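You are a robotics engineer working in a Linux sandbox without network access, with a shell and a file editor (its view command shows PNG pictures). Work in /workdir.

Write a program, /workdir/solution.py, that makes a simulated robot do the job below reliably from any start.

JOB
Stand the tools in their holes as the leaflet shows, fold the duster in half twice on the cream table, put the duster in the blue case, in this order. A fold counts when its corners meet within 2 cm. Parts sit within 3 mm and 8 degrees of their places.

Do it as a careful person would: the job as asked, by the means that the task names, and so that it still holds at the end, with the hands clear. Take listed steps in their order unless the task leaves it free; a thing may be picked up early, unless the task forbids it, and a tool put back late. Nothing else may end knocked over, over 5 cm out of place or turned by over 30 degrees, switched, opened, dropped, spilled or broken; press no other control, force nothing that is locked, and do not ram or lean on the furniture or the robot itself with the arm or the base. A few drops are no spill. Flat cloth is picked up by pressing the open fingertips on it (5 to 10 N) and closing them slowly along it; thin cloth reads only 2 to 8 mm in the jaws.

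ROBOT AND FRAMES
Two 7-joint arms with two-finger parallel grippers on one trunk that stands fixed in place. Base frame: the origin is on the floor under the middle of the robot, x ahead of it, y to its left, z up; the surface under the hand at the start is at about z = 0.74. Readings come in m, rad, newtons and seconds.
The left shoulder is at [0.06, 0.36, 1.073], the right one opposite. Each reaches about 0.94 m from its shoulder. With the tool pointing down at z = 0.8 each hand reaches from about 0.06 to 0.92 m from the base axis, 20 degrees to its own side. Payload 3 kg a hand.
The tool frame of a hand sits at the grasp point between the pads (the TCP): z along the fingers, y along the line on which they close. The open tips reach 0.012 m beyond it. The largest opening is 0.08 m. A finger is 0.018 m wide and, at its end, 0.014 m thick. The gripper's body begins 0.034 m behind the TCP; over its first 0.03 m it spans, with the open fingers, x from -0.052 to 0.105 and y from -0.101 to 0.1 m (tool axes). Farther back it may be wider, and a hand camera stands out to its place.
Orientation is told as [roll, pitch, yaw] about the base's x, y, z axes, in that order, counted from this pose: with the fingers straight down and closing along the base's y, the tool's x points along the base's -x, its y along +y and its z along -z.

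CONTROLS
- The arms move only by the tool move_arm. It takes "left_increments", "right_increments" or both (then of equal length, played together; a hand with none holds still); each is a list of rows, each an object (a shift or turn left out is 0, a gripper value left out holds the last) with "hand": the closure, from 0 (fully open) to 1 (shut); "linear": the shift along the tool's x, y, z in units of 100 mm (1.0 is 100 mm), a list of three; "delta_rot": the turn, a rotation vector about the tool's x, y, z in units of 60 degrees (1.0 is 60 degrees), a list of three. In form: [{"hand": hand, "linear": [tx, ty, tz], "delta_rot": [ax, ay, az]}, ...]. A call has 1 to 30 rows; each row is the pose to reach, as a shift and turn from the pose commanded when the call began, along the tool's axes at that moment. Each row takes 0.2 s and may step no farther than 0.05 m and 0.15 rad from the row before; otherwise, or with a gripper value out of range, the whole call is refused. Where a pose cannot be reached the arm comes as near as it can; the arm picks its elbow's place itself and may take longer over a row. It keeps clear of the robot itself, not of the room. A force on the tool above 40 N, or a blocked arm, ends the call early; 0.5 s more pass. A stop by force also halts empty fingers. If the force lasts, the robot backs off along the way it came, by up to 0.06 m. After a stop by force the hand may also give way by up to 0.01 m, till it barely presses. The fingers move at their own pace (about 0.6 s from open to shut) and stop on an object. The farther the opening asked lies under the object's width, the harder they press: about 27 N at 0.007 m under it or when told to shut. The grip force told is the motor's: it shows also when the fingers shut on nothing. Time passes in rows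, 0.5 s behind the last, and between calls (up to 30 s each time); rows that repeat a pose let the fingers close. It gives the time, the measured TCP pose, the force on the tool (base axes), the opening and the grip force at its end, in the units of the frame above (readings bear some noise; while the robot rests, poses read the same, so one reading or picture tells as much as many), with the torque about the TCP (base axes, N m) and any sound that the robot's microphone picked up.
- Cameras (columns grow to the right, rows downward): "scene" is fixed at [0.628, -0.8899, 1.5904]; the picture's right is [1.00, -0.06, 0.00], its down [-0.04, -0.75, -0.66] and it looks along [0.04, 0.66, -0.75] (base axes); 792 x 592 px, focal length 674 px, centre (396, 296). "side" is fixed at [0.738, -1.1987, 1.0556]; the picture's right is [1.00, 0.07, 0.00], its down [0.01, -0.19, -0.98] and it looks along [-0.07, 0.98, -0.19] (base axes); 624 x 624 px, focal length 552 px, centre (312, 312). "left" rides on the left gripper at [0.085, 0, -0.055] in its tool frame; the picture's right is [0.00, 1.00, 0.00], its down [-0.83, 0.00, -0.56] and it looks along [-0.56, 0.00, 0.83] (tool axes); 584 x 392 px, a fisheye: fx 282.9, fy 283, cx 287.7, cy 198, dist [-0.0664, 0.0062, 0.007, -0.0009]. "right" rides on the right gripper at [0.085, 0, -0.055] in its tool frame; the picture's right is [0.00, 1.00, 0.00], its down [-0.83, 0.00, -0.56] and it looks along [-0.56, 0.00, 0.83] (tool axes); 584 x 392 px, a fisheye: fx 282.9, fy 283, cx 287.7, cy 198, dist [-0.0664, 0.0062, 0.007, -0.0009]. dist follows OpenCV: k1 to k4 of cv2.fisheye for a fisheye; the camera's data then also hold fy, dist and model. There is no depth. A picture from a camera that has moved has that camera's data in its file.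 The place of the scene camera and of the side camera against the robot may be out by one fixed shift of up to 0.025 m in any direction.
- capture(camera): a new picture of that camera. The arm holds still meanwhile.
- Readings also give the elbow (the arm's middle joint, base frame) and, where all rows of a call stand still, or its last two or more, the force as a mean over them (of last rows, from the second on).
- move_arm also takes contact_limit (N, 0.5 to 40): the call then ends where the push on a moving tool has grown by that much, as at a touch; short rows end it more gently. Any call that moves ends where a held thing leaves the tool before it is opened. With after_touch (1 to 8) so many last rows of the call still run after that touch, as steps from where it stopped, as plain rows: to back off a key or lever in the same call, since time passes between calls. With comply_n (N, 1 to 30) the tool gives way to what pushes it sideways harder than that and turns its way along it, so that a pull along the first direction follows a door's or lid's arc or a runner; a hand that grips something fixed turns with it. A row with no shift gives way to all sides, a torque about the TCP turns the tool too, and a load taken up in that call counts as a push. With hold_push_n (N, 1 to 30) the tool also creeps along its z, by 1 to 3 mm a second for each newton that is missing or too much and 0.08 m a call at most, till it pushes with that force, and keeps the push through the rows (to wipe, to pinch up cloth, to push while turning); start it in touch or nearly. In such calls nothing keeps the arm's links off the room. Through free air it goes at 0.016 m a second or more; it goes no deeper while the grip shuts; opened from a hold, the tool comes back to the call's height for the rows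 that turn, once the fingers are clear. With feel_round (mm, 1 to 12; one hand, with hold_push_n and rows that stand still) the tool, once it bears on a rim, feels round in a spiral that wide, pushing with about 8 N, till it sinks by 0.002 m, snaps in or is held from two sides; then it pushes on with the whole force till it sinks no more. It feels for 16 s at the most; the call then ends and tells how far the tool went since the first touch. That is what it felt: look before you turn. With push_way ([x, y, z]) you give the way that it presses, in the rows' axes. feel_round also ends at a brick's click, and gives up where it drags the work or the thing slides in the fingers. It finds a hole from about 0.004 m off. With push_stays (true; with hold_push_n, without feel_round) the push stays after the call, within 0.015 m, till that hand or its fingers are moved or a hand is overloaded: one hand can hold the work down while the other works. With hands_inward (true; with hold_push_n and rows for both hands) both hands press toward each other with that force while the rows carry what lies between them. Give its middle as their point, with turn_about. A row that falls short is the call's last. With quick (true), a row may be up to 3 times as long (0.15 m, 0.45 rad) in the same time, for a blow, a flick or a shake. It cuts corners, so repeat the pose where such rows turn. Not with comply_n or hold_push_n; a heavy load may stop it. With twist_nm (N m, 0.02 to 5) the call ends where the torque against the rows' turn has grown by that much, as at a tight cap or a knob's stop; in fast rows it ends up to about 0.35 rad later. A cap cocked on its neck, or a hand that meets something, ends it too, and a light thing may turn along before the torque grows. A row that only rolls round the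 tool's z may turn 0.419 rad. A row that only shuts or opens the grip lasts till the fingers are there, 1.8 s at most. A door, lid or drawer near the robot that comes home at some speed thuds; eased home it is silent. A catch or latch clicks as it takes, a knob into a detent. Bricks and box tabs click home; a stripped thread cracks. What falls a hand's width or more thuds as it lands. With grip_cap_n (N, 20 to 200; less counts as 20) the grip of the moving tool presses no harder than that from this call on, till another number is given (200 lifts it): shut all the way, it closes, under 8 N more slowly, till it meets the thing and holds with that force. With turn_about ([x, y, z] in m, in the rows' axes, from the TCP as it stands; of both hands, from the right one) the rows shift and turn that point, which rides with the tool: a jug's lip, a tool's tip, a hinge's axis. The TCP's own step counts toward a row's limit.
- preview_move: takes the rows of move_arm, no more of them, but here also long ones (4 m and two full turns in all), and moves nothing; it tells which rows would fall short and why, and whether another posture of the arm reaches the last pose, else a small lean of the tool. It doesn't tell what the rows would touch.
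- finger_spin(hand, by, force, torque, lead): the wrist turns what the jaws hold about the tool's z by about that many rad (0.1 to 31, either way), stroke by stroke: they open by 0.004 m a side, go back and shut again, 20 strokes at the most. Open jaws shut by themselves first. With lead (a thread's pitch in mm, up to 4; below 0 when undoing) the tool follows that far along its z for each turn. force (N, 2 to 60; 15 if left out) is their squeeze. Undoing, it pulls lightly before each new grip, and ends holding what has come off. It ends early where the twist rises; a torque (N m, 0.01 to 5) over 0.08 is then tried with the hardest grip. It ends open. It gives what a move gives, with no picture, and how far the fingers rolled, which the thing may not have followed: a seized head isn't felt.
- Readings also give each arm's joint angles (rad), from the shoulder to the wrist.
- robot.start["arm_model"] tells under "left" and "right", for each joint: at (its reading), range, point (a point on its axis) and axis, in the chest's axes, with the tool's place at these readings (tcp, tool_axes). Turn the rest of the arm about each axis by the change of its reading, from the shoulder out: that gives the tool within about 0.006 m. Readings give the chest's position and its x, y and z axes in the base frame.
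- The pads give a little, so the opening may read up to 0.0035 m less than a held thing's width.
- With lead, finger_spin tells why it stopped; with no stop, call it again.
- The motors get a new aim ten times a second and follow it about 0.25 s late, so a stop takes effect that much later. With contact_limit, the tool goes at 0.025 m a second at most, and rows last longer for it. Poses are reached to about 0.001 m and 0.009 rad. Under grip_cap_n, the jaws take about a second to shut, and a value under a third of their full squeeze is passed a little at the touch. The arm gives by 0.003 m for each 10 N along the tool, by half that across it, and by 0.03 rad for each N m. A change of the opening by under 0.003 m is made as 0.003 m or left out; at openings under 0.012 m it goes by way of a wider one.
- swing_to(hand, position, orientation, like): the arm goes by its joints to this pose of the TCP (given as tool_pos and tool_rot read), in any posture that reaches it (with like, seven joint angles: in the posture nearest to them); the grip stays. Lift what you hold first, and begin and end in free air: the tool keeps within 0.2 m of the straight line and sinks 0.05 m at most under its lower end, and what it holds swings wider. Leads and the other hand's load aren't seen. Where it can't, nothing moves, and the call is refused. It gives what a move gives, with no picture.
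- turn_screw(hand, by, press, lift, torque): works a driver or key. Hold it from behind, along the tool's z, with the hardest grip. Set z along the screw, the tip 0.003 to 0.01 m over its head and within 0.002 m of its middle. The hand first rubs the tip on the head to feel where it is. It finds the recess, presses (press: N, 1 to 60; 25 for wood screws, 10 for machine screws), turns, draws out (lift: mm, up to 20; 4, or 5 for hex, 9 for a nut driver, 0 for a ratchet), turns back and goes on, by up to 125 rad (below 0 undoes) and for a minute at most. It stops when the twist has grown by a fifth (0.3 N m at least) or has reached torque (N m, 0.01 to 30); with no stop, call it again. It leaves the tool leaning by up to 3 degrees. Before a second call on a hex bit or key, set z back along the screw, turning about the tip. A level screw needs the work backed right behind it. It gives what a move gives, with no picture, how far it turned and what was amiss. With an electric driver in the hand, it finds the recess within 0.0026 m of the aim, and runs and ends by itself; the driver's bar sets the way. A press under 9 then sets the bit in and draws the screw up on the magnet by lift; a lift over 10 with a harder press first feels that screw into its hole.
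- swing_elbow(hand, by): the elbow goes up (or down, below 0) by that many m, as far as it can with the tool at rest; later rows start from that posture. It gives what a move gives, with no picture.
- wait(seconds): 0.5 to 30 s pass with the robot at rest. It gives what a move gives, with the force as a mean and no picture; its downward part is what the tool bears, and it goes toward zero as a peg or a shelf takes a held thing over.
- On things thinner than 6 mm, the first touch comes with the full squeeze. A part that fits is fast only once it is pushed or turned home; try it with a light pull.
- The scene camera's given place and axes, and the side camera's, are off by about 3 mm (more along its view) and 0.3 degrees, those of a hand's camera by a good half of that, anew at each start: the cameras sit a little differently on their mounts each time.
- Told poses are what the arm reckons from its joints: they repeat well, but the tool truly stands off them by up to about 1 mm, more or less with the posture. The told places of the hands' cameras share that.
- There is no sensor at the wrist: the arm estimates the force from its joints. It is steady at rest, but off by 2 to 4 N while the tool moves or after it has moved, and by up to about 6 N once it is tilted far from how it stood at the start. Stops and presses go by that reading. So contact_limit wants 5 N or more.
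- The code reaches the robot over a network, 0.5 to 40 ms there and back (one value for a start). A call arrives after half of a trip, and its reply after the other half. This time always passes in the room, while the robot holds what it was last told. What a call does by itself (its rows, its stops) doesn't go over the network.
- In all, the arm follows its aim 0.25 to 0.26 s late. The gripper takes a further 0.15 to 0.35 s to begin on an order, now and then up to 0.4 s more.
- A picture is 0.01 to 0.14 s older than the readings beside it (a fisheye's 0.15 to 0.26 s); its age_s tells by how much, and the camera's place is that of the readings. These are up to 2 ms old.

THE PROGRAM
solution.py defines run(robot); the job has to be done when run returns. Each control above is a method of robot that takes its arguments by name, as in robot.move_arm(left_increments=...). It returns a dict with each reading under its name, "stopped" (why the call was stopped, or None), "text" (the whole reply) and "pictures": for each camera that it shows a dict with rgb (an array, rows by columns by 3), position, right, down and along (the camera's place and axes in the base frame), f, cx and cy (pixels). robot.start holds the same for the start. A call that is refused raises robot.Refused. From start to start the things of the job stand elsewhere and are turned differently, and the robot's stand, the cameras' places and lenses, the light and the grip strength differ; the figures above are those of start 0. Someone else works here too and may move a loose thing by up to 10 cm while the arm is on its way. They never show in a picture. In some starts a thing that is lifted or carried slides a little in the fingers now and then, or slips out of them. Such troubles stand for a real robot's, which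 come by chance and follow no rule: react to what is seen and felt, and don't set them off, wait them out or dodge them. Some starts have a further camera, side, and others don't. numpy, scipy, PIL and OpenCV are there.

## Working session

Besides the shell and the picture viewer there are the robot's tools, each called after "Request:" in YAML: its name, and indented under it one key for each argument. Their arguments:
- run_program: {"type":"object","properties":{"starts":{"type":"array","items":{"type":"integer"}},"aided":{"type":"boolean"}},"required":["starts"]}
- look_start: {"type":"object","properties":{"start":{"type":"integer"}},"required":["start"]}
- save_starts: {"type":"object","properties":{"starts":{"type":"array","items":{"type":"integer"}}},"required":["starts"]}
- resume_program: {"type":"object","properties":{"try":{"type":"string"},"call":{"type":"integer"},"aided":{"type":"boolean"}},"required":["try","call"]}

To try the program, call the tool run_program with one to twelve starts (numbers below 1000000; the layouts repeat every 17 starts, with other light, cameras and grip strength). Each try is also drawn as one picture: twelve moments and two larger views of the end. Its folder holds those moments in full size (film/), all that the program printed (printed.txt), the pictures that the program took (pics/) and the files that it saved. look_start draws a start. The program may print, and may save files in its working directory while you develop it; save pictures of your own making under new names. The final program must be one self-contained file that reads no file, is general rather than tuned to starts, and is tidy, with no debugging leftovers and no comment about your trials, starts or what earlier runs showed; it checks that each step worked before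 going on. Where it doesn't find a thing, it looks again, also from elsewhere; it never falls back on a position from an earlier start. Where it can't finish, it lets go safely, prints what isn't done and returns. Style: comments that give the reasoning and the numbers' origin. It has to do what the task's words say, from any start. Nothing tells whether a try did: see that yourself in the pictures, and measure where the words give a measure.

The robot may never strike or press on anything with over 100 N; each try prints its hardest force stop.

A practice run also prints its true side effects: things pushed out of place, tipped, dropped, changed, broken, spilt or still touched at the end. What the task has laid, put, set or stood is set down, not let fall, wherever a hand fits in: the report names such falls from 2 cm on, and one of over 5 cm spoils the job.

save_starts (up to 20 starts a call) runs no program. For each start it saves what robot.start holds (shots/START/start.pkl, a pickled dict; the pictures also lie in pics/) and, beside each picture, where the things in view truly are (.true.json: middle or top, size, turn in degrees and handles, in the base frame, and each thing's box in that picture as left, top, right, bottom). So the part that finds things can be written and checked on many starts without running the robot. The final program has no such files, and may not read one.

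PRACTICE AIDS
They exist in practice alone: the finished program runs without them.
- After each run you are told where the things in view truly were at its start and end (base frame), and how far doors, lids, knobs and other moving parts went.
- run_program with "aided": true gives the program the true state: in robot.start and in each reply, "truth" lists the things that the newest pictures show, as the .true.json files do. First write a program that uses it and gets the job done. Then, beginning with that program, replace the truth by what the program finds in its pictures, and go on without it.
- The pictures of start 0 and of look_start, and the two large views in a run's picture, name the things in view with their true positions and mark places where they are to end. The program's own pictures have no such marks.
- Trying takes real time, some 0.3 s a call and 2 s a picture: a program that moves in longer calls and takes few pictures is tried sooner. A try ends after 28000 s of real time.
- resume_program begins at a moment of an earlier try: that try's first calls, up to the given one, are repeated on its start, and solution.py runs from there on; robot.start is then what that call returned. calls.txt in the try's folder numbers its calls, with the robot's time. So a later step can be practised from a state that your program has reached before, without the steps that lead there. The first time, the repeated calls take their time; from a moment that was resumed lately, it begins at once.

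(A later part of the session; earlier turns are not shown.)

```bash
cd /workdir; sed -n 395,900p solution.py
```

```text
def largest_patch(mask):
    labels, count = ndimage.label(mask)
    return labels == 1 + np.argmax(np.bincount(labels.ravel())[1:]) if count else np.zeros_like(mask, bool)


def find_table(view):
    """The two edges that meet nearest the robot, roughly; None if they do not show."""
    places = Table([0, 0], 0).grid((0, 1.2), (-0.9, 0.6), 0.005)
    # The floor has much the same hue, but at most 0.7 of the brightness.
    top = (view.read(view.colour('table'), places) > 0.8) & (view.read(view.features[2], places) > -0.3)
    top = ndimage.binary_opening(top)
    if top.sum() < 3000:
        return None
    bins, best = np.arange(-1.5, 1.5, 0.004), (0.0, None)
    for yaw in np.arange(-89.0, 0.0):
        # With the true yaw, the count of the top's points jumps at each of the edges.
        counts = [np.histogram(c, bins)[0].astype(float) for c in Table([0, 0], yaw).uv(places[top]).T]
        rises = [ndimage.gaussian_filter1d(c, 1.5, order=1) * (np.cumsum(c) < 0.08 * c.sum()) for c in counts]
        score = rises[0].max() * rises[1].max()
        if score > best[0]:
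            best = score, Table(Table([0, 0], yaw).point(*(bins[r.argmax()] + 0.002 for r in rises)), yaw)
    return best[1]


def fit_table(views, table):
    """The same edges to a millimetre, where the top's colour ends; None if they do not show."""
    across, along = np.arange(-0.02, 0.02, 0.0005), np.arange(0.03, 0.5, 0.005)
    edges = [], []
    for view in views:
        shade = view.features[2] + 3 * np.minimum(view.features[0], 0)  # the floor is darker and greener
        for k, edge in enumerate(edges):
            places = table.point(*np.meshgrid(across, along)[::1 - 2 * k])
            rise = ndimage.gaussian_filter1d(view.read(shade, places), 2, axis=1, order=1)
            peak = rise.argmax(1)
            inner = places[np.arange(len(peak)), np.minimum(peak + 10, len(across) - 1)]
            good = (view.read(view.colour('table'), inner) > 0.5) & (view.read(view.clear, places).min(1) > 0.9)
            edge.extend(places[np.arange(len(peak)), peak][good & (rise.max(1) > 0.015)])
    if min(len(edge) for edge in edges) < 12:
        return None

    def misfit(x):
        return np.concatenate([Table(x, x[2]).uv(edge)[:, k] for k, edge in enumerate(edges)]) * 1000

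    x = optimize.least_squares(misfit, [*table.corner[:2], table.yaw], loss='cauchy', x_scale=[0.001, 0.001, 0.3]).x
    return Table(x, x[2]) if np.median(abs(misfit(x))) < 2 else None


class Leaflet:
    """A board 0.42 m wide that slants back by 27 degrees to a height of 0.265 m.
    x runs along its foot from the end near the robot, y back from that foot."""
    SLANT = np.radians(27)

    def __init__(self, corner, yaw):
        self.frame = Table(corner, yaw)

    def distance(self, points):
        x, y = np.moveaxis(self.frame.uv(points), -1, 0)
        z = points[..., 2] - TABLE_Z
        return np.max([-x, x - 0.42, z * np.sin(self.SLANT) - y * np.cos(self.SLANT), z - 0.265], axis=0)


def find_leaflet(views, table):
    """By its white margin along the foot and up the near end; None if it does not show."""
    along, up = np.arange(0.02, 0.3, 0.03), np.arange(0.02, 0.2, 0.02)
    corners = table.grid((0.1, 0.5), (0.25, 0.55), 0.004, 0.0).reshape(-1, 1, 3)
    best = (0.6, None)
    for yaw in table.yaw + np.arange(-16, 17, 2):
        frame, score = Table([0, 0], yaw), 0
        for inward in (0.005, -0.005):
            x, height = np.r_[along, inward + 0 * up], np.r_[inward + 0 * along, up]
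            points = corners + frame.point(x, height * np.tan(Leaflet.SLANT)) + height[:, None] * UP
            pixels = [view.pixel(points) for view in views]
            paper = sum(view.sample(view.colour('paper'), px) for view, px in zip(views, pixels))
            seen = sum(view.sample(view.clear, px) for view, px in zip(views, pixels))
            score = score + np.sign(inward) * (paper / np.maximum(seen, 1)).mean(1)
        if score.max() > best[0]:
            best = score.max(), Leaflet(corners[score.argmax(), 0], yaw)
    return best[1]


# ----------------------------------------------------------------------------
# The case and the tools
# ----------------------------------------------------------------------------

# The case, measured in pictures: x runs along its foam strip from the widest
# hole to the narrowest, y from the plain end wall towards the strip.
CASE_HALF = (0.096, 0.120)
RIM_Z, FLOOR_Z = TABLE_Z + 0.026, TABLE_Z + 0.004
STRIP_FROM = 0.069
INSIDE_Y = -0.023                               # middle of the free floor
HOLE_Y, HOLE_FLOOR_Z = 0.093, TABLE_Z + 0.006
HOLE_X = np.array([-0.0757, -0.0386, -0.0054, 0.0247, 0.0518, 0.0778])
HOLE_RADIUS = np.array([0.0124, 0.0104, 0.0082, 0.0068, 0.0054, 0.0038])


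class Case:
    def __init__(self, x, y, yaw):
        self.centre, self.yaw = np.array([x, y, 0.0]), yaw

    def point(self, x, y, z=RIM_Z):
        x, y = np.asarray(x, float)[..., None], np.asarray(y, float)[..., None]
        return self.centre + x * heading(self.yaw) + y * heading(self.yaw + 90) + z * UP

    def holes(self):
        return self.point(HOLE_X, HOLE_Y)

    def seat(self, tool):
        """The foot of the tool when it stands in its hole."""
        return self.point(HOLE_X[tool.hole], HOLE_Y, HOLE_FLOOR_Z)

    def standing(self):
        return [(tool, self.seat(tool)) for tool in TOOLS]


def find_case(view, places, yaws):
    """The case among the places (a grid, rows by columns by 3) and yaws, and its score
    from 0 to 1: blue rim and floor, a dark strip, and nothing of these round it."""
    x, y = (m.ravel() for m in np.meshgrid(np.arange(-0.108, 0.109, 0.008), np.arange(-0.132, 0.133, 0.008)))
    outside = (abs(x) > CASE_HALF[0]) | (abs(y) > CASE_HALF[1])
    strip = ~outside & (y > STRIP_FROM)
    floor = ~outside & ~strip
    blue, foam, duster = (view.read(view.colour(c), at(places[0, 0], RIM_Z) + places - places[0, 0])
                          for c in ('blue', 'foam', 'yellow'))
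    steps = np.array([places[1, 0] - places[0, 0], places[0, 1] - places[0, 0]])[:, :2]
    half = int(0.175 / np.linalg.norm(steps[0])) + 1
    best = (-9.0, None)
    for yaw in yaws:
        cells = np.round(Case(0, 0, yaw).point(x, y)[:, :2] @ np.linalg.inv(steps)).astype(int) + half
        score = 0
        for image, part, weight in ((blue + 0.7 * duster, floor, 0.5), (foam, strip, 0.5), (blue + foam, outside, -0.5)):
            kernel = np.zeros((2 * half + 1,) * 2, np.float32)
            np.add.at(kernel, tuple(cells[part].T), weight / part.sum())
            score = score + cv2.filter2D(image, -1, kernel, borderType=cv2.BORDER_CONSTANT)
        k = np.unravel_index(score.argmax(), score.shape)
        if score[k] > best[0]:
            best = float(score[k]), Case(*places[k][:2], yaw)
    return best[::-1]


def fit_case(view, case):
    """The case's place to a millimetre, by its outer edge in a view from over its middle."""
    along = np.linspace(-0.85, 0.85, 30)
    sides = [(along * CASE_HALF[0], s * CASE_HALF[1] + 0 * along, 0, s) for s in (-1, 1)]
    sides += [(s * CASE_HALF[0] + 0 * along, along * CASE_HALF[1], s, 0) for s in (-1, 1)]
    part = np.maximum(view.colour('blue'), view.colour('foam'))
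    blueness = cv2.GaussianBlur(np.clip(view.features[1] - view.features[0], 0, 0.5), (0, 0), 0.7)

    def contrast(x, image, width):
        c = Case(*x)
        return np.array([np.mean(view.read(image, c.point(px - width * nx, py - width * ny))
                                 - view.read(image, c.point(px + width * nx, py + width * ny)))
                         for px, py, nx, ny in sides])

    x = np.array([*case.centre[:2], case.yaw])
    for image, widths in ((part, (0.003, 0.008, 0.016)), (blueness, (0.001, 0.002))):
        start = x + np.vstack([np.zeros(3), np.diag([widths[1], widths[1], 300 * widths[1]])])
        x = optimize.minimize(lambda x: -sum(contrast(x, image, w).sum() for w in widths), x, method='Nelder-Mead',
                              options={'initial_simplex': start, 'xatol': 0.0002, 'fatol': 0.001}).x
    return Case(*x), float(np.sort(contrast(x, part, 0.004))[1:].mean())


def ring(count):
    a = np.arange(count) * 2 * np.pi / count
    return np.stack([np.cos(a), np.sin(a), 0 * a], -1)


def square_grid(half, step):
    steps = np.arange(-round(half / step), round(half / step) + 1) * step
    return np.stack(np.meshgrid(steps, steps, [0.0]), -1).reshape(-1, 3)


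def find_holes(view, case, which, reach=0.008):
    """Middles of the empty holes that show within reach of their places on case.
    They are searched for as a row, so that none is taken for its neighbour."""
    shade = cv2.GaussianBlur(np.log(view.rgb.mean(-1) + 6), (0, 0), 0.6)
    outward, shifts = ring(32), square_grid(reach, 0.0007)

    def darkness(middles, radius):
        rim = middles[..., None, :]
        step = (view.read(shade, rim + outward * (radius + 0.001))
                - view.read(shade, rim + outward * (radius - 0.001)))
        return np.clip(step, -0.25, 0.25).mean(-1)      # a hole is 0.3 to 1 darker in ln

    middle, best = case.holes()[which].mean(0), (-1.0, None)
    for twist in (0, -1.5, 1.5, -3, 3):
        holes = middle + (case.holes() - middle) @ turn(UP, twist).T
        score = sum(darkness(holes[k] + shifts, HOLE_RADIUS[k]) for k in which)
        if score.max() > best[0]:
            best = score.max(), holes + shifts[score.argmax()]
    found = {}
    for k in which:
        near = best[1][k] + square_grid(0.0015, 0.0003)
        score = darkness(near, HOLE_RADIUS[k])
        if score.max() < 0.17:
            continue
        # The steepest rise along each spoke lies on the rim; a circle is fitted to these.
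        spoke = HOLE_RADIUS[k] + np.arange(-0.002, 0.002, 0.0001)
        guess = near[score > score.max() - 0.01].mean(0)
        profile = view.read(shade, guess + outward[:, None] * spoke[:, None])
        rim = spoke[ndimage.gaussian_filter1d(profile, 3, axis=1, order=1).argmax(1)]
        fit = optimize.least_squares(lambda c: (outward[:, :2] @ c[:2] + c[2] - rim) * 1000,
                                     [0, 0, HOLE_RADIUS[k]], loss='cauchy', f_scale=0.2).x
        found[k] = guess + level(fit)
    return found


def calibrate(sightings, case):
    """The hand camera's mounting error and the case's place, from the holes as
    seen with the hand turned different ways: sightings are (view, holes found)."""
    seen = [(view, list(holes), view.pixel(list(holes.values()))) for view, holes in sightings]

    def misfit(x):
        holes, out = Case(*x[6:]).holes(), [x[:3] / 0.002, x[3:6] / 0.003]  # spreads from the task
        for view, which, pixels in seen:
            view.correct(x[:6])
            out.append((view.pixel(holes[which]) - pixels).ravel() / 0.4)
        return np.concatenate(out)

    x = optimize.least_squares(misfit, [0] * 6 + [*case.centre[:2], case.yaw],
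                               x_scale=[0.001] * 8 + [0.3], loss='soft_l1').x
    return x[:6], Case(*x[6:])


class Tool:
    """A turned part. bands: (colour, height, radius, height, radius) in mm from the foot.
    grips: heights of the TCP over the foot (mm) at which the pads lie on straight sides."""

    def __init__(self, name, hole, grips, bands):
        self.name, self.hole, self.grips = name, hole, np.array(grips) / 1000
        self.height = bands[-1][3] / 1000
        self.z = np.arange(0.00025, self.height, 0.0005)
        band = np.searchsorted([b[3] / 1000 for b in bands], self.z)
        self.r = np.array([np.interp(z * 1000, bands[k][1::2], bands[k][2::2]) / 1000
                           for z, k in zip(self.z, band)])
        self.colour = np.array([bands[k][0] for k in band])
        self.opening = 2 * self.r.max() + 0.012     # 6 mm of play a side while the fingers pass it
        self.slope = np.max((self.r[1:] - self.r[0]) / self.z[1:])      # of its axis when it lies on the table

    def width_at(self, rise):
        """What the pads meet: they reach from 12 mm below the TCP to 5 mm above it."""
        return 2 * self.r[(self.z > rise - TIP) & (self.z < rise + 0.005)].max(initial=0.0)

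# In the leaflet's order, which fills the holes from the widest to the narrowest.
# The shapes are measured in close pictures.
TOOLS = [
    Tool('oiler', 0, (45, 48), [('yellow', 0, 11.5, 44, 11.5), ('yellow', 44, 11.5, 49.5, 5.5),
                                ('red', 49.5, 5.5, 57, 5.5), ('red', 57, 5.5, 76, 1)]),
    Tool('drill chuck', 1, (27, 31, 35, 40, 45), [('dark', 0, 9.4, 23, 9.4), ('steel', 23, 9.6, 41.5, 9.6),
                                                  ('dark', 41.5, 9.3, 52, 3)]),
    Tool('brass arbor', 2, (27, 31, 35, 40, 45), [('brass', 0, 7.5, 41, 7.5), ('brass', 41, 3.5, 54, 3.5)]),
    Tool('chip brush', 3, (51, 56, 61), [('wood', 0, 6, 52, 6), ('steel', 52, 6.2, 64, 6.2),
                                         ('dark', 64, 5.7, 82, 7.2)]),
    Tool('marking crayon', 4, (40, 45, 50, 56), [('green', 0, 4.7, 60, 4.7), ('green', 60, 4.7, 70, 1.5)]),
    Tool('tommy bar', 5, (35, 39, 58), [('steel', 0, 3.2, 49, 3.2), ('red', 49, 5.5, 55, 7),
                                        ('red', 55, 7, 61, 7), ('red', 61, 7, 64, 4.5)]),
]
BLOCK_Z, BLOCK_FLOOR_Z = TABLE_Z + 0.018, TABLE_Z + 0.006   # the wooden block: top, floor of its holes


def cross_section(view, points, axes):
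    """At points on a tool's axis: the unit vectors towards the camera and sideways, both
    square to the axis, and the tangent of the angle between the axis and the line of sight."""
    sight = view.position - points
    along = (sight * axes).sum(-1, keepdims=True)
    toward = sight - along * axes
    distance = np.linalg.norm(toward, axis=-1, keepdims=True) + 1e-9
    return toward / distance, np.cross(toward / distance, axes), (distance / (abs(along) + 1e-9))[..., 0]


def likeness(views, tool, feet, axes=UP, every=0.004, margin=0.004, lowest=0.024):
    """For each of the feet (n by 3), from 0 to 1, how well the views show the tool there:
    its bands' colours down its middle, and others beside it. The lowest part is left
    out, since it may stand in a hole."""
    picks = np.searchsorted(tool.z, np.arange(tool.height - 0.002, lowest, -every))[::-1]
    z, r, colours = tool.z[picks], tool.r[picks], tool.colour[picks]
    # A band shows only in a view so slanting that nothing above it overhangs it.
    overhang = np.array([np.max((tool.r[k:] - tool.r[k]) / (tool.z[k:] - tool.z[k] + 1e-4)) for k in picks])
    # Steel mirrors what is round it and wood looks like the block, so they count for little.
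    weight = np.where(np.isin(colours, ('steel', 'wood')), 0.15, 1.0)
    total, seen = np.zeros(len(feet)), np.zeros(len(feet))
    for view in views:
        toward, aside, slant = cross_section(view, feet + tool.height / 2 * axes, axes)
        for k in range(len(picks)):
            middle, fits = feet + z[k] * axes, view.colour(colours[k])
            front = view.pixel(middle + 0.8 * r[k] * toward)
            beside = [view.read(fits, middle + s * (tool.r.max() + margin) * aside) for s in (-1, 1)]
            w = weight[k] * view.sample(view.clear, front) * (slant > overhang[k])
            total += w * view.sample(fits, front) * (1 - 0.5 * sum(beside) * weight[k])
            seen += w
    # A place that hardly shows in the views is not to score well on a few pixels.
    return total / np.maximum(seen, 0.6 * len(views) * weight.sum())


def outline_fit(views, tool, feet, axes=UP, lowest=0.014):
    """For each of the feet, how sharply the colour changes across the tool's two sides."""
    picks = np.arange(np.searchsorted(tool.z, lowest), len(tool.z), 3)
    middles = feet[:, None] + tool.z[picks, None] * np.reshape(axes, (-1, 1, 3))
    total = np.zeros(len(feet))
    for view in views:
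        aside = cross_section(view, feet + tool.height / 2 * axes, axes)[1][:, None]
        for side in (-aside, aside):
            inner, outer = (view.pixel(middles + (tool.r[picks, None] + d) * side) for d in (-0.0008, 0.0008))
            change = np.linalg.norm(view.sample(view.ln, inner) - view.sample(view.ln, outer), axis=-1)
            total += (np.minimum(change, 0.8) * view.sample(view.clear, outer)).mean(1)
    return total / (2 * len(views))


def shows_seated(view, tool, case):
    """Whether the tool shows in its hole. Dark parts look much like the foam, so for
    tools that have them the hole must be covered; the chuck has little else to show."""
    if 'dark' in tool.colour and find_holes(view, case, [tool.hole], 0.003):
        return False
    alike = likeness([view], tool, case.seat(tool) + square_grid(0.002, 0.001), UP, 0.002, 0.002).max()
    return alike > 0.3 or set(tool.colour) <= {'dark', 'steel'}


def pin_down(views, tool, near, on_block=False):
    """The foot of the tool that stands near that place, from close views of two sides.
    Where the block is round it, it stands in one of its holes unless on_block."""
    def best(feet):
        return feet[(outline_fit(views, tool, feet) + 0.5 * likeness(views, tool, feet, UP, 0.002, 0.002)).argmax()]

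    z = BLOCK_Z if on_block else BLOCK_FLOOR_Z
    foot = best(at(near, BLOCK_Z if on_block else TABLE_Z + 0.003) + square_grid(0.015, 0.001))
    around = at(foot, BLOCK_Z) + (tool.r[0] + 0.005) * ring(24)
    in_block = sum(view.read(view.colour('block') - view.colour('table'), around).sum() for view in views) > 0
    return best(at(foot, z if in_block else TABLE_Z) + square_grid(0.003, 0.00025))


def find_tools(views, tools, places, ruled_out):
    """{tool: foot} for those of the tools that stand on one of the places (n by 3), but not
    at a (tool, place) of ruled_out. The surest is placed first and keeps the others off."""
    feet = places * [1, 1, 0] + (TABLE_Z + 0.003) * UP
    scores = {tool: likeness(views, tool, feet) for tool in tools}
    for tool, place in ruled_out:
        if tool in scores:
            scores[tool][np.linalg.norm((feet - place)[:, :2], axis=1) < 0.012] *= 0.7
    found = {}
    while scores:
        tool = max(scores, key=lambda t: scores[t].max())
        score = scores.pop(tool)
        if score.max() < 0.4:
            break
        found[tool] = feet[score.argmax()]
        for other in scores.values():
            other[np.linalg.norm(feet - found[tool], axis=1) < 0.018] = 0
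    return found


def fallen_fit(views, tool, feet, axes, every):
    """For tools in any attitude: their likeness, and how sharply the colour changes at their
    sides, at their ends and between their bands. Attitudes that pierce the table score 0."""
    marks = np.r_[0, np.flatnonzero(tool.colour[1:] != tool.colour[:-1]), len(tool.z) - 1]
    sharp = outline_fit(views, tool, feet, axes, 0.0)
    for view, k in itertools.product(views, marks):
        front = feet + tool.z[k] * axes + 0.7 * tool.r[k] * cross_section(view, feet, axes)[0]
        change = view.read(view.ln, front + 0.002 * axes) - view.read(view.ln, front - 0.002 * axes)
        sharp += np.minimum(np.linalg.norm(change, axis=1), 0.8) / (2 * len(views) * len(marks))
    lowest = (feet[:, 2:] + tool.z[::8] * axes[:, 2:] - tool.r[::8] * np.sqrt(1 - axes[:, 2:] ** 2)).min(1)
    alike = likeness(views, tool, feet, axes, every, every, 0.002)
    return alike, (sharp + 0.6 * alike) * (lowest > TABLE_Z - 0.003)


def find_fallen(views, tool, near, reach, avoid=()):
    """The tool as it lies or leans within reach of that place, off the places to avoid: (sureness,
    foot, axis towards its top). In close views the tool itself scores over 0.95 and a fold of the
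    duster under 0.9. Its most telling band is looked for first, then all attitudes about it."""
    colour = next(c for c in ('red', 'green', 'brass', 'dark') if c in tool.colour)
    band = np.percentile(tool.z[tool.colour == colour], 35)
    places = np.vstack([at(near, TABLE_Z + z) + square_grid(reach, 0.003) for z in np.arange(0.006, 0.04, 0.006)])
    # The foam and the duster have such colours too, but over a wider patch.
    spot = sum(view.read(view.colour(colour) - 0.7 * cv2.blur(view.colour(colour), (41, 41)), places) for view in views)
    for place in avoid:
        spot[np.linalg.norm((places - place)[:, :2], axis=1) < 0.04] = 0
    places = places[np.argsort(-spot)[:300]]
    axes = np.array([np.sin(tilt) * heading(yaw) + np.cos(tilt) * UP
                     for tilt in np.radians((18, 37, 55, 72, 90, 108, 125)) for yaw in range(0, 360, 15)])
    places, axes = np.repeat(places, len(axes), 0), np.tile(axes, (len(places), 1))
    shake = np.random.default_rng(0).normal
    for size in (0.004, 0.003, 0.002, 0.0015, 0.001, 0.0007, 0.0005):
        best = np.argsort(-fallen_fit(views, tool, places - band * axes, axes, 0.004)[1])[:int(1e4 * size)]
        jitter = shake(0, size, (2, len(best), 100, 3)) * (np.arange(100) > 0)[:, None]
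        places, axes = (places[best, None] + jitter[0]).reshape(-1, 3), (axes[best, None] + 30 * jitter[1]).reshape(-1, 3)
        axes /= np.linalg.norm(axes, axis=1, keepdims=True)
    alike, score = fallen_fit(views, tool, places - band * axes, axes, 0.003)
    k = score.argmax()
    return (alike[k] + score[k]) / 2, places[k] - band * axes[k], axes[k]


# ----------------------------------------------------------------------------
# The workplace: both arms and what is known of the table and the case
# ----------------------------------------------------------------------------

TRAVEL_Z = 0.90     # with the TCP here, an empty hand clears the tallest tool (top at 0.83)
WALL_V = 0.635      # the table is this deep and stands against the wall
# The box that the task gives for the hand is mostly air. Its parts as pictures show them, in
# the tool frame, as (lowest x, highest x, half width, z at which each begins): the palm, its
# thicker back, a small box behind it and the camera.
HAND_PARTS = ((-0.025, 0.025, 0.101, -0.034), (-0.034, 0.034, 0.101, -0.058),
              (-0.054, 0.0, 0.035, -0.04), (0.0, 0.104, 0.02, -0.036))
HULL = np.vstack([[(x, y, z) for *xs, half, front in HAND_PARTS for x in np.linspace(*xs, 3)
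                   for y in np.linspace(-half, half, 7) for z in (front, -0.07, -0.10)],
                  *(0.06 * ring(12) - back * UP for back in (0.15, 0.2, 0.25))])     # the wrist


class Bench:
    def __init__(self, robot):
        self.robot = robot
        self.left, self.right = Arm(robot, 'left'), Arm(robot, 'right')
        self.left.other, self.right.other = self.right, self.left
        self.left.note(robot.start)
        self.mount = {'left': np.zeros(6), 'right': np.zeros(6)}
        self.tint = self.table = self.case = self.leaflet = None

    def view(self, arm):
        """All measuring is done with the right hand's camera. The left one only
        has to tell yellow from grey, for which the same colour cast will do."""
        view = View(arm.picture(), arm.width, self.mount[arm.side], self.tint)
        self.tint = view.tint
        return view

    def room(self, p, R):
        """The hand's distance from the tall things: the leaflet and the wall."""
        if self.leaflet is None:
            return 1.0
        points = p + HULL @ R.T
        return min(self.leaflet.distance(points).min(), WALL_V - self.table.uv(points)[:, 1].max())

    def travel(self, arm, p, R, opening=None, over=TRAVEL_Z):
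        """Up, across and down, so that the hand passes over everything on the table.
        If it would brush the leaflet or the wall, it does its turning further in front."""
        z = max(over, min(arm.p[2], p[2]))
        up = [to(at(arm.p, z))] if arm.p[2] < z - 0.01 else []
        down = [to(at(p, z), R, opening)] if p[2] < z - 0.01 else []
        routes = [up + down + [to(p, R, opening)]]
        if self.leaflet is not None:
            front = self.table.point(0.12, 0.25, z)
            routes.append(up + [to(front), to(front, R)] + down + [to(p, R, opening)])
        routes = [[to(q, arm.leant(q, S), w) for q, S, w in arm.plan(goals, 0.045)] for goals in routes]
        try:
            arm.go(*max(routes, key=lambda goals: min(0.005, *(self.room(*goal[:2]) for goal in goals))), step=0.046)
        except Setback:
            # The arm picks its elbow's place itself and may have wound itself up. A swing may sink by 0.05 m.
            if arm.stopped:
                raise
            arm.rise()
            if arm.p[2] < 0.85:
                raise
            arm.swing(at(p, z + 0.05), R)
            arm.go(to(p, R, opening))

    def look(self, camera, yaw, lean=-18.0):
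        """A view with the right hand's camera at the given place. At a lean of -18 it
        looks nearly straight down, with the fingers out of the picture's middle."""
        arm, R = self.right, pose(yaw, lean)
        for _ in range(3):
            R = arm.leant(camera - R @ HAND_CAMERA, pose(yaw, lean))
        self.travel(arm, camera - R @ HAND_CAMERA, R)
        return self.view(arm)

    def park_left(self):
        """In front of its own shoulder, out of the other arm's way and its pictures."""
        arm = self.left
        arm.go(to(at(arm.p, max(arm.p[2], 1.0))), to(arm.shoulder + [0.36, -0.06, 0.06], pose(-10)))

    def survey(self):
        """Finds the table's corner from high over the space that both arms reach."""
        self.park_left()
        for camera in ([0.44, -0.22, 1.25], [0.50, -0.10, 1.20], [0.40, -0.34, 1.30]):
            self.tint = None
            view = self.look(np.array(camera), 45)
            rough = find_table(view)
            self.table = rough and fit_table([view], rough)
            if self.table:
                return view
        raise Setback('the table was not found')

    def find_case(self, view=None):
        """Looks for the case all over the table, then measures it from over its middle."""
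        table = self.table
        for u, v in ((0.25, 0.10), (0.40, 0.05), (0.10, 0.05)):
            view = view or self.look(table.point(u, v, 1.2), table.yaw + 90)
            case, score = find_case(view, table.grid((-0.1, 0.8), (-0.1, 0.7), 0.004), np.arange(0, 360, 4))
            if score > 0.5 and self.measure_case(case):
                return
            view = None
        raise Setback('the blue case was not found')

    def measure_case(self, case):
        yaw = self.right.bearing(case.centre) + 20
        case, contrast = fit_case(self.look(at(case.centre, 1.02), yaw), case)
        if contrast > 0.55:
            self.case = case
        return contrast > 0.55

    def calibrate(self):
        """The holes leave 1 mm of play, less than the camera's mounting error; seen
        with the hand turned three ways they give that error."""
        arm, sightings = self.right, []
        middle = self.case.holes().mean(0)
        yaws = sorted((self.case.yaw + 90 * k for k in range(4)), key=lambda a: arm.wrist_turn(a, middle))
        for yaw in [a for a in yaws if arm.yaw_free(a, middle)][:3]:
            view = self.look(at(middle, 0.95), yaw)
            holes = find_holes(view, self.case, list(range(len(TOOLS))))
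            if len(holes) >= 4:
                sightings.append((view, holes))
```

```bash
cd /workdir; sed -n 900,1200p solution.py
```

```text
                sightings.append((view, holes))
        if len(sightings) < 3:
            raise Setback('the holes of the case did not show')
        self.mount['right'], self.case = calibrate(sightings, self.case)

    def get_bearings(self):
        self.find_case(self.survey())
        self.calibrate()


# ----------------------------------------------------------------------------
# Step 1: the tools
# ----------------------------------------------------------------------------

CARRY_Z = 0.85      # a carried tool's foot: over the tallest of the others even if it slides by 2 cm
HOVER_Z = 0.865     # the empty hand's TCP: the fingertips are 25 mm over the tallest tool


def tip_depth(lean):
    """How far the fingertips' lowest edge lies under the TCP; a finger is 0.018 m wide."""
    return TIP * np.cos(np.radians(lean)) + 0.009 * abs(np.sin(np.radians(lean)))


def hand_clearance(p, R, opening, standing):
    """The least gap between the hand at (p, R) and standing tools, given as (tool, foot).
    The fingers spread outwards towards the palm."""
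    if not standing:
        return 1.0
    radius = np.concatenate([tool.r[::-6] for tool, _ in standing])
    x, y, z = ((np.vstack([foot + tool.z[::-6, None] * UP for tool, foot in standing]) - p) @ R).T
    rim = radius * abs(R[2, 0])     # by so much a leaning palm comes nearer to a top's edge
    outer = opening / 2 + 0.015 + 0.7 * np.clip(-z, 0, None)
    return min(np.max([low - x - radius, x - high - radius, abs(y) - half - radius, z - front - rim], axis=0).min()
               for low, high, half, front in (*HAND_PARTS, (-0.011, 0.011, outer, TIP)))


class Hold:
    """How a tool sits in the hand when it hangs upright: the TCP's height over
    its foot, the hand's lean, and how far the TCP stands ahead of its axis."""

    def __init__(self, rise, lean, ahead=0.0):
        self.rise, self.lean, self.ahead = rise, lean, ahead

    def hand(self, foot, yaw):
        """The hand's pose that brings the tool's foot to that place."""
        return foot + self.rise * UP + self.ahead * heading(yaw), pose(yaw, self.lean)


def meets_palm(tool, rise, lean):
    """Whether the tool's top would, held so. The palm begins 0.034 m behind the TCP."""
    return (tool.height - rise) * np.cos(np.radians(lean)) + tool.r[-1] * abs(np.sin(np.radians(lean))) > 0.0315


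class ToolStep:
    def __init__(self, bench):
        self.bench, self.arm = bench, bench.right
        self.waiting = {}       # {tool: place} of the tools that are not yet in their holes
        self.ruled_out = []     # (tool, place) where that tool turned out not to be
        self.touched = set()    # tools that may no longer stand
        self.missed = []        # poses at which the hand did not get a fallen tool
        self.taken = None       # the hand's pose where it took the tool that it holds
        self.done = []

    def seat(self, tool):
        return self.bench.case.seat(tool)

    def others(self, tool):
        return [(t, self.seat(t)) for t in self.done] + [item for item in self.waiting.items() if item[0] is not tool]

    # -- finding a tool

    def overview(self, du, dv):
        """Views from three sides of the tools' part of the table, shifted by (du, dv)."""
        table = self.bench.table
        return [self.bench.look(table.point(u + du, v + dv, z), table.yaw + yaw, lean) for u, v, z, yaw, lean in
                ((-0.02, 0.31, 1.02, 0, -10), (0.14, 0.22, 1.05, 90, -15), (0.30, 0.29, 1.04, 180, -10))]

    def search(self, shift=0.0):
        """Finds the standing tools that are still to be moved; returns the views."""
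        bench, table = self.bench, self.bench.table
        views = self.overview(shift, shift)
        bench.table = fit_table(views, table) or table
        bench.leaflet = find_leaflet(views, table) or bench.leaflet
        places = table.grid((0.003, 0.42), (0.003, WALL_V), 0.003).reshape(-1, 3)
        for tool in self.done:
            places = places[np.linalg.norm((places - self.seat(tool))[:, :2], axis=1) > 0.025]
        self.waiting = find_tools(views, [t for t in TOOLS if t not in self.done], places, self.ruled_out)
        return views

    def hints(self, tool):
        """Places at which to look closely, the likeliest first."""
        table, last = self.bench.table, self.waiting.get(tool, np.zeros(3))
        if tool in self.waiting:
            yield last
        for shift in (0.0, 0.02):
            views, middle = self.search(shift), table.point(0.2, 0.3)
            if tool in self.waiting:
                yield self.waiting[tool]
            if shift:       # it may have rolled along the table
                views, middle = self.overview(0.3, -0.12), table.point(0.5, 0.2)
            mistaken = [place for t, place in self.ruled_out if t is tool and span(place, last) > 0.04]
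            sureness, foot, axis = find_fallen(views, tool, middle, 0.3, mistaken)
            if sureness > 0.6:
                self.touched.add(tool)
                yield foot + tool.height / 2 * axis

    def close_views(self, tool, near):
        """Two views at a right angle from over that place, which shows between the fingers; none if the
        hand has no room there. The second is taken with the hand turned as it is likely to grip."""
        bench, arm, p = self.bench, self.arm, at(near, HOVER_Z)
        poses = {a: arm.leant(p, pose(a)) for a in range(0, 360, 10) if arm.yaw_free(a, p)}
        clear = [a for a, R in poses.items() if bench.room(p, R) > 0.008 and angle_between(R, pose(a)) < 35]
        if not clear:
            return []

        def nearest(wanted, period):
            return min(clear, key=lambda a: abs(wrap(a - wanted, 0, period)) + 0.02 * abs(arm.wrist_turn(a, p) - 45))

        grip = self.plan_grip(tool, at(near, TABLE_Z))
        views, last_yaw = [], nearest(grip[1] if grip else arm.bearing(p), 360)
        for yaw in (nearest(last_yaw + 90, 180), last_yaw):
            bench.travel(arm, p, poses[yaw], MAX_OPENING, over=HOVER_Z)
            views.append(bench.view(arm))
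        return views

    def readings(self, tool, views, near):
        """The (foot, axis towards the top) at which close views may show the tool. One that would
        run through a tool in its hole is that tool, mistaken: two of them have red tops."""
        found = []
        for on_block in (False, True) if tool in self.touched else (False,):    # one that fell may stand on its top
            foot = pin_down(views, tool, near, on_block)
            alike = [likeness([view], tool, foot[None], UP, 0.002, 0.002)[0] for view in views]
            found += [(foot, UP)] if np.mean(alike) > 0.6 and min(alike) > 0.3 and (foot[2] == BLOCK_Z) == on_block else []
        if tool in self.touched:
            sureness, foot, axis = find_fallen(views, tool, near, 0.08)
            found += [(foot, axis)] if sureness > 0.92 and not (found and axis[2] > 0.9) else []
        return [(foot, axis) for foot, axis in found
                if all(span(foot + z * axis, self.seat(t)) > t.r.max() for t in self.done for z in tool.z[::8])]

    def locate(self, tool):
        """The tool's foot, its axis towards the top, and the close views that show it so."""
        for hint in self.hints(tool):
            near = hint
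            for _ in range(2):
                views = self.close_views(tool, near)
                found = views and self.readings(tool, views, near)
                if not found:
                    break
                foot, axis = max(found, key=lambda f: fallen_fit(views, tool, f[0][None], f[1][None], 0.003)[1][0])
                seen_at, near = near, foot + tool.height / 2 * axis
                if span(near, seen_at) < 0.025:     # farther off, a finger may have hidden part of it
                    return foot, axis, views
            self.ruled_out.append((tool, hint))
        raise Setback(f'the {tool.name} was not found')

    # -- planning the grip

    def best_yaw(self, tool, foot, hold, bonus=lambda yaw: 0):
        """The yaw that leaves the hand the most room with the tool's foot at that place, as
        (worth, yaw). 5 mm are room enough; beyond that an easy wrist counts for more."""
        bench, arm, others, best = self.bench, self.arm, self.others(tool), (-1.0, None)
        for yaw in range(0, 360, 10):
            p, R = hold.hand(foot, yaw)
            if arm.yaw_free(yaw, p) and arm.reaches(p, R) and arm.reaches(p + 0.05 * UP, R):
                worth = min(hand_clearance(p, R, tool.opening, others), 0.005,
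                            bench.room(p, R) - 0.003, bench.room(at(p, CARRY_Z + 0.045), R) - 0.003)
                worth += bonus(yaw) - 3e-6 * abs(arm.wrist_turn(yaw, p) - 30)
                best = max(best, (worth, yaw), key=lambda b: b[0])
        return best

    def plan_release(self, tool, hold):
        """(worth, yaw, the foot's height) at the hole. The tool goes home, or as far as the fingertips
        allow; where the hand is cramped it is let go 10 mm deep and sinks the other 10 itself."""
        seat = self.seat(tool)

        def hole_in_sight(yaw):
            """The camera, behind the hand, should not have a seated tool before the hole."""
            return -0.0015 * any(unit(seat - self.seat(t)) @ heading(yaw) > 0.75 for t in self.done)

        plans = []
        for foot_z, cost in ((HOLE_FLOOR_Z, 0.0), (RIM_Z - 0.010, 0.001)):
            z = max(foot_z, RIM_Z + tip_depth(hold.lean) + 0.001 - hold.rise)
            worth, yaw = self.best_yaw(tool, at(seat, z), hold, hole_in_sight)
            plans.append((worth - cost, yaw, z))
            if worth > 0.004:
                break
        return max(plans, key=lambda plan: plan[0])

    def plan_grip(self, tool, foot):
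        """How to take a standing tool so that the hand clears its neighbours both there and at
        its hole: (hold, yaw), or None. The hand leans only about the line on which it closes,
        which leaves the tool upright. A deep grip is best: it outlasts a slide."""
        best = (-0.5, None)
        for lean, rise in itertools.product((0, 10, -10, 20, -20, 30, -30, -40), tool.grips):
            hold, cost = Hold(rise, lean), 0.25 * (rise - tool.grips[0]) + 3e-5 * abs(lean)
            if meets_palm(tool, rise, lean) or 0.022 - cost < best[0]:      # no grip is worth more than 0.022
                continue
            pick, yaw = self.best_yaw(tool, foot, hold)
            place = self.plan_release(tool, hold)[0]
            worth = pick + place + 4 * min(pick, place, 0.003) - cost
            if worth > best[0]:
                best = worth, (hold, yaw)
        return best[1]

    # -- taking a tool

    def grip(self, tool, low, high):
        """Shuts the hand and checks that what it holds is between so and so wide."""
        arm = self.arm
        self.touched.add(tool)
        if not arm.attempt(to(opening=0.0), to()):      # a stop by force also halts the fingers
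            arm.attempt(to(arm.p + 0.001 * UP, opening=0.0), to(), to())
        if not low < arm.width < high:
            raise Setback(f'the {tool.name} is not between the pads')
        self.taken = arm.p, arm.R
        self.waiting.pop(tool, None)

    def lift(self, tool, z):
        arm = self.arm
        up = at(arm.p, z)
        arm.attempt(to(arm.p + 0.02 * UP, rows=3), to(arm.p + 0.05 * UP), to(up, arm.leant(up, arm.R)), step=0.03)
        self.check_held(tool)

    def check_held(self, tool):
        if self.arm.width < 0.003:      # the thinnest part of any tool reads 0.006
            raise Setback(f'the {tool.name} has slipped out')

    def pick_standing(self, tool, foot):
        bench, arm = self.bench, self.arm
        self.waiting[tool], plan = foot, self.plan_grip(tool, foot)
        if plan is None:
            raise Setback(f'the {tool.name} is out of reach')
        hold, yaw = plan
        p, R = hold.hand(foot, yaw)
        bench.travel(arm, at(p, HOVER_Z + 0.01), arm.leant(at(p, HOVER_Z + 0.01), R), tool.opening, over=HOVER_Z)
        arm.go(to(at(p, foot[2] + tool.height + 0.022), R, rows=3))
        # A fingertip may come down on the block or the case; the grip is then that much higher.
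        slow = at(p, max(p[2], RIM_Z + tip_depth(hold.lean) + 0.004))
        if not arm.attempt(to(slow, R, rows=8), to(p, R, rows=1 + int((slow[2] - p[2]) / 0.003)), contact_limit=6):
            if arm.p[2] - foot[2] > tool.grips[-1]:
                self.touched.add(tool)
                raise Setback(f'the hand met something over the {tool.name}')
            p = at(p, arm.p[2] + 0.002)
        arm.attempt(to(p, R))
        hold.rise = arm.p[2] - foot[2]
        self.ruled_out.append((tool, foot))     # either it is taken now or it never stood here
        self.grip(tool, tool.width_at(hold.rise) - 0.004, tool.width_at(hold.rise) + 0.003)
        self.ruled_out.pop()
        self.lift(tool, CARRY_Z + hold.rise)
        return hold

    def ground(self, points, views=()):
        """The height of the case, the block or the table under the points; 0 beside the table.
        The block stands in the table's back half and is told by its colour."""
        case, (u, v) = self.bench.case, self.bench.table.uv(points).T
        xy = Table(case.centre, case.yaw).uv(points)
        beyond = (abs(xy) - CASE_HALF).max(-1)
        wood = np.max([0 * u] + [view.read(view.colour('block'), points * [1, 1, 0] + BLOCK_Z * UP) for view in views], axis=0)
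        return np.select([(beyond < -0.007) & (xy[:, 1] < STRIP_FROM - 0.002), beyond < 0.002,
                          (wood > 0.7) & (u > 0.02) & (v > 0.25), np.minimum(u, v) > -0.003],
                         [FLOOR_Z, RIM_Z, BLOCK_Z, TABLE_Z], 0.0)

    def plan_fallen(self, tool, foot, axis, views):
        """How to take a tool that lies or leans: (TCP, yaw, lean, opening, hold). The hold is None unless
        the hand can then bring it upright. At its hole the hand may lean from -40 to 25 degrees, so for
        a lying tool it has to start from 50, which leaves the camera room only before the table's edge."""
        bench, arm, best = self.bench, self.arm, (-0.02, None)
        tilt = np.degrees(np.arccos(axis[2]))
        well_known = tilt < 40 or foot[2] == TABLE_Z + tool.r[0]
        for skew, lean, rise in itertools.product((0, 180, 20, 200, -20, 160, 90, -90), (0, 10, -10, -20, -35, 25, 50),
                                                  (*tool.grips[:2], tool.height / 2, tool.height / 3)):
            endwise = abs(skew) == 90       # the way to get one that lies along a wall
            if endwise and (tool.height > 0.074 or rise != tool.height / 2 or abs(axis[2]) > 0.2):
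                continue
            opening = min(tool.height + 0.014, MAX_OPENING) if endwise else tool.opening + 0.004 + 0.006 * (skew % 180 > 0)
            yaw, aim = azimuth(axis) + skew, foot + rise * axis
            R = pose(yaw, lean)
            # Nor may a wall of the case come between the fingers.
            tips, gap = (aim + np.array(list(itertools.product((-0.009, 0.009), ys, [TIP]))) @ R.T for ys in (
                np.outer((-1, 1), opening / 2 + np.array([0, 0.007, 0.014])).ravel(), np.linspace(-0.5, 0.5, 12) * opening))
            p = aim + UP * (max(0, *(self.ground(tips, views) - tips[:, 2]), *(self.ground(gap) - gap[:, 2])) + 0.0005)
            if not (arm.yaw_free(yaw, p) and arm.reaches(p, R) and arm.reaches(p + 0.05 * UP, R)):
                continue
            hull, cover = p + HULL @ R.T, aim[2] - (p[2] - tip_depth(lean))     # the pads reach so far under its axis
            room = min(hand_clearance(p, R, opening, self.others(tool)), bench.room(p, R) - 0.003,
                       (hull[:, 2] - self.ground(hull, views)).min() - 0.003,
                       0.03 - max(-(np.array([foot, foot + tool.height * axis]) - p) @ R[:, 2]))
            upright = lean + tilt * (1 if skew == 0 else -1)
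            direct = skew in (0, 180) and well_known and -42 < upright < 25 and rise in tool.grips and room > 0
            again = sum(span(p, q) < 0.008 and angle_between(R, S) < 15 for q, S in self.missed)
            # With its foot ahead of the hand (a skew near 180) the wrist can lay it down the right way.
            worth = (min(cover, 0.004) + 2 * min(room, 0.004) + 0.01 * direct - 0.015 * again - 0.003 * endwise
                     - 0.001 * (skew % 90 > 0) - 0.0007 * (skew < 150) - 3e-5 * abs(lean) - 0.03 * abs(rise - tool.height / 2))
            if worth > best[0] and room > -0.003 and cover > 0.001:
                hang = pose(yaw, upright) @ R.T @ (p - foot)
                best = worth, (p, yaw, lean, opening, Hold(hang[2], upright, hang @ heading(yaw)) if direct else None)
        if best[1] is None:
            raise Setback(f'the hand cannot get at the fallen {tool.name}')
        return best[1]

    def free_edge(self):
```

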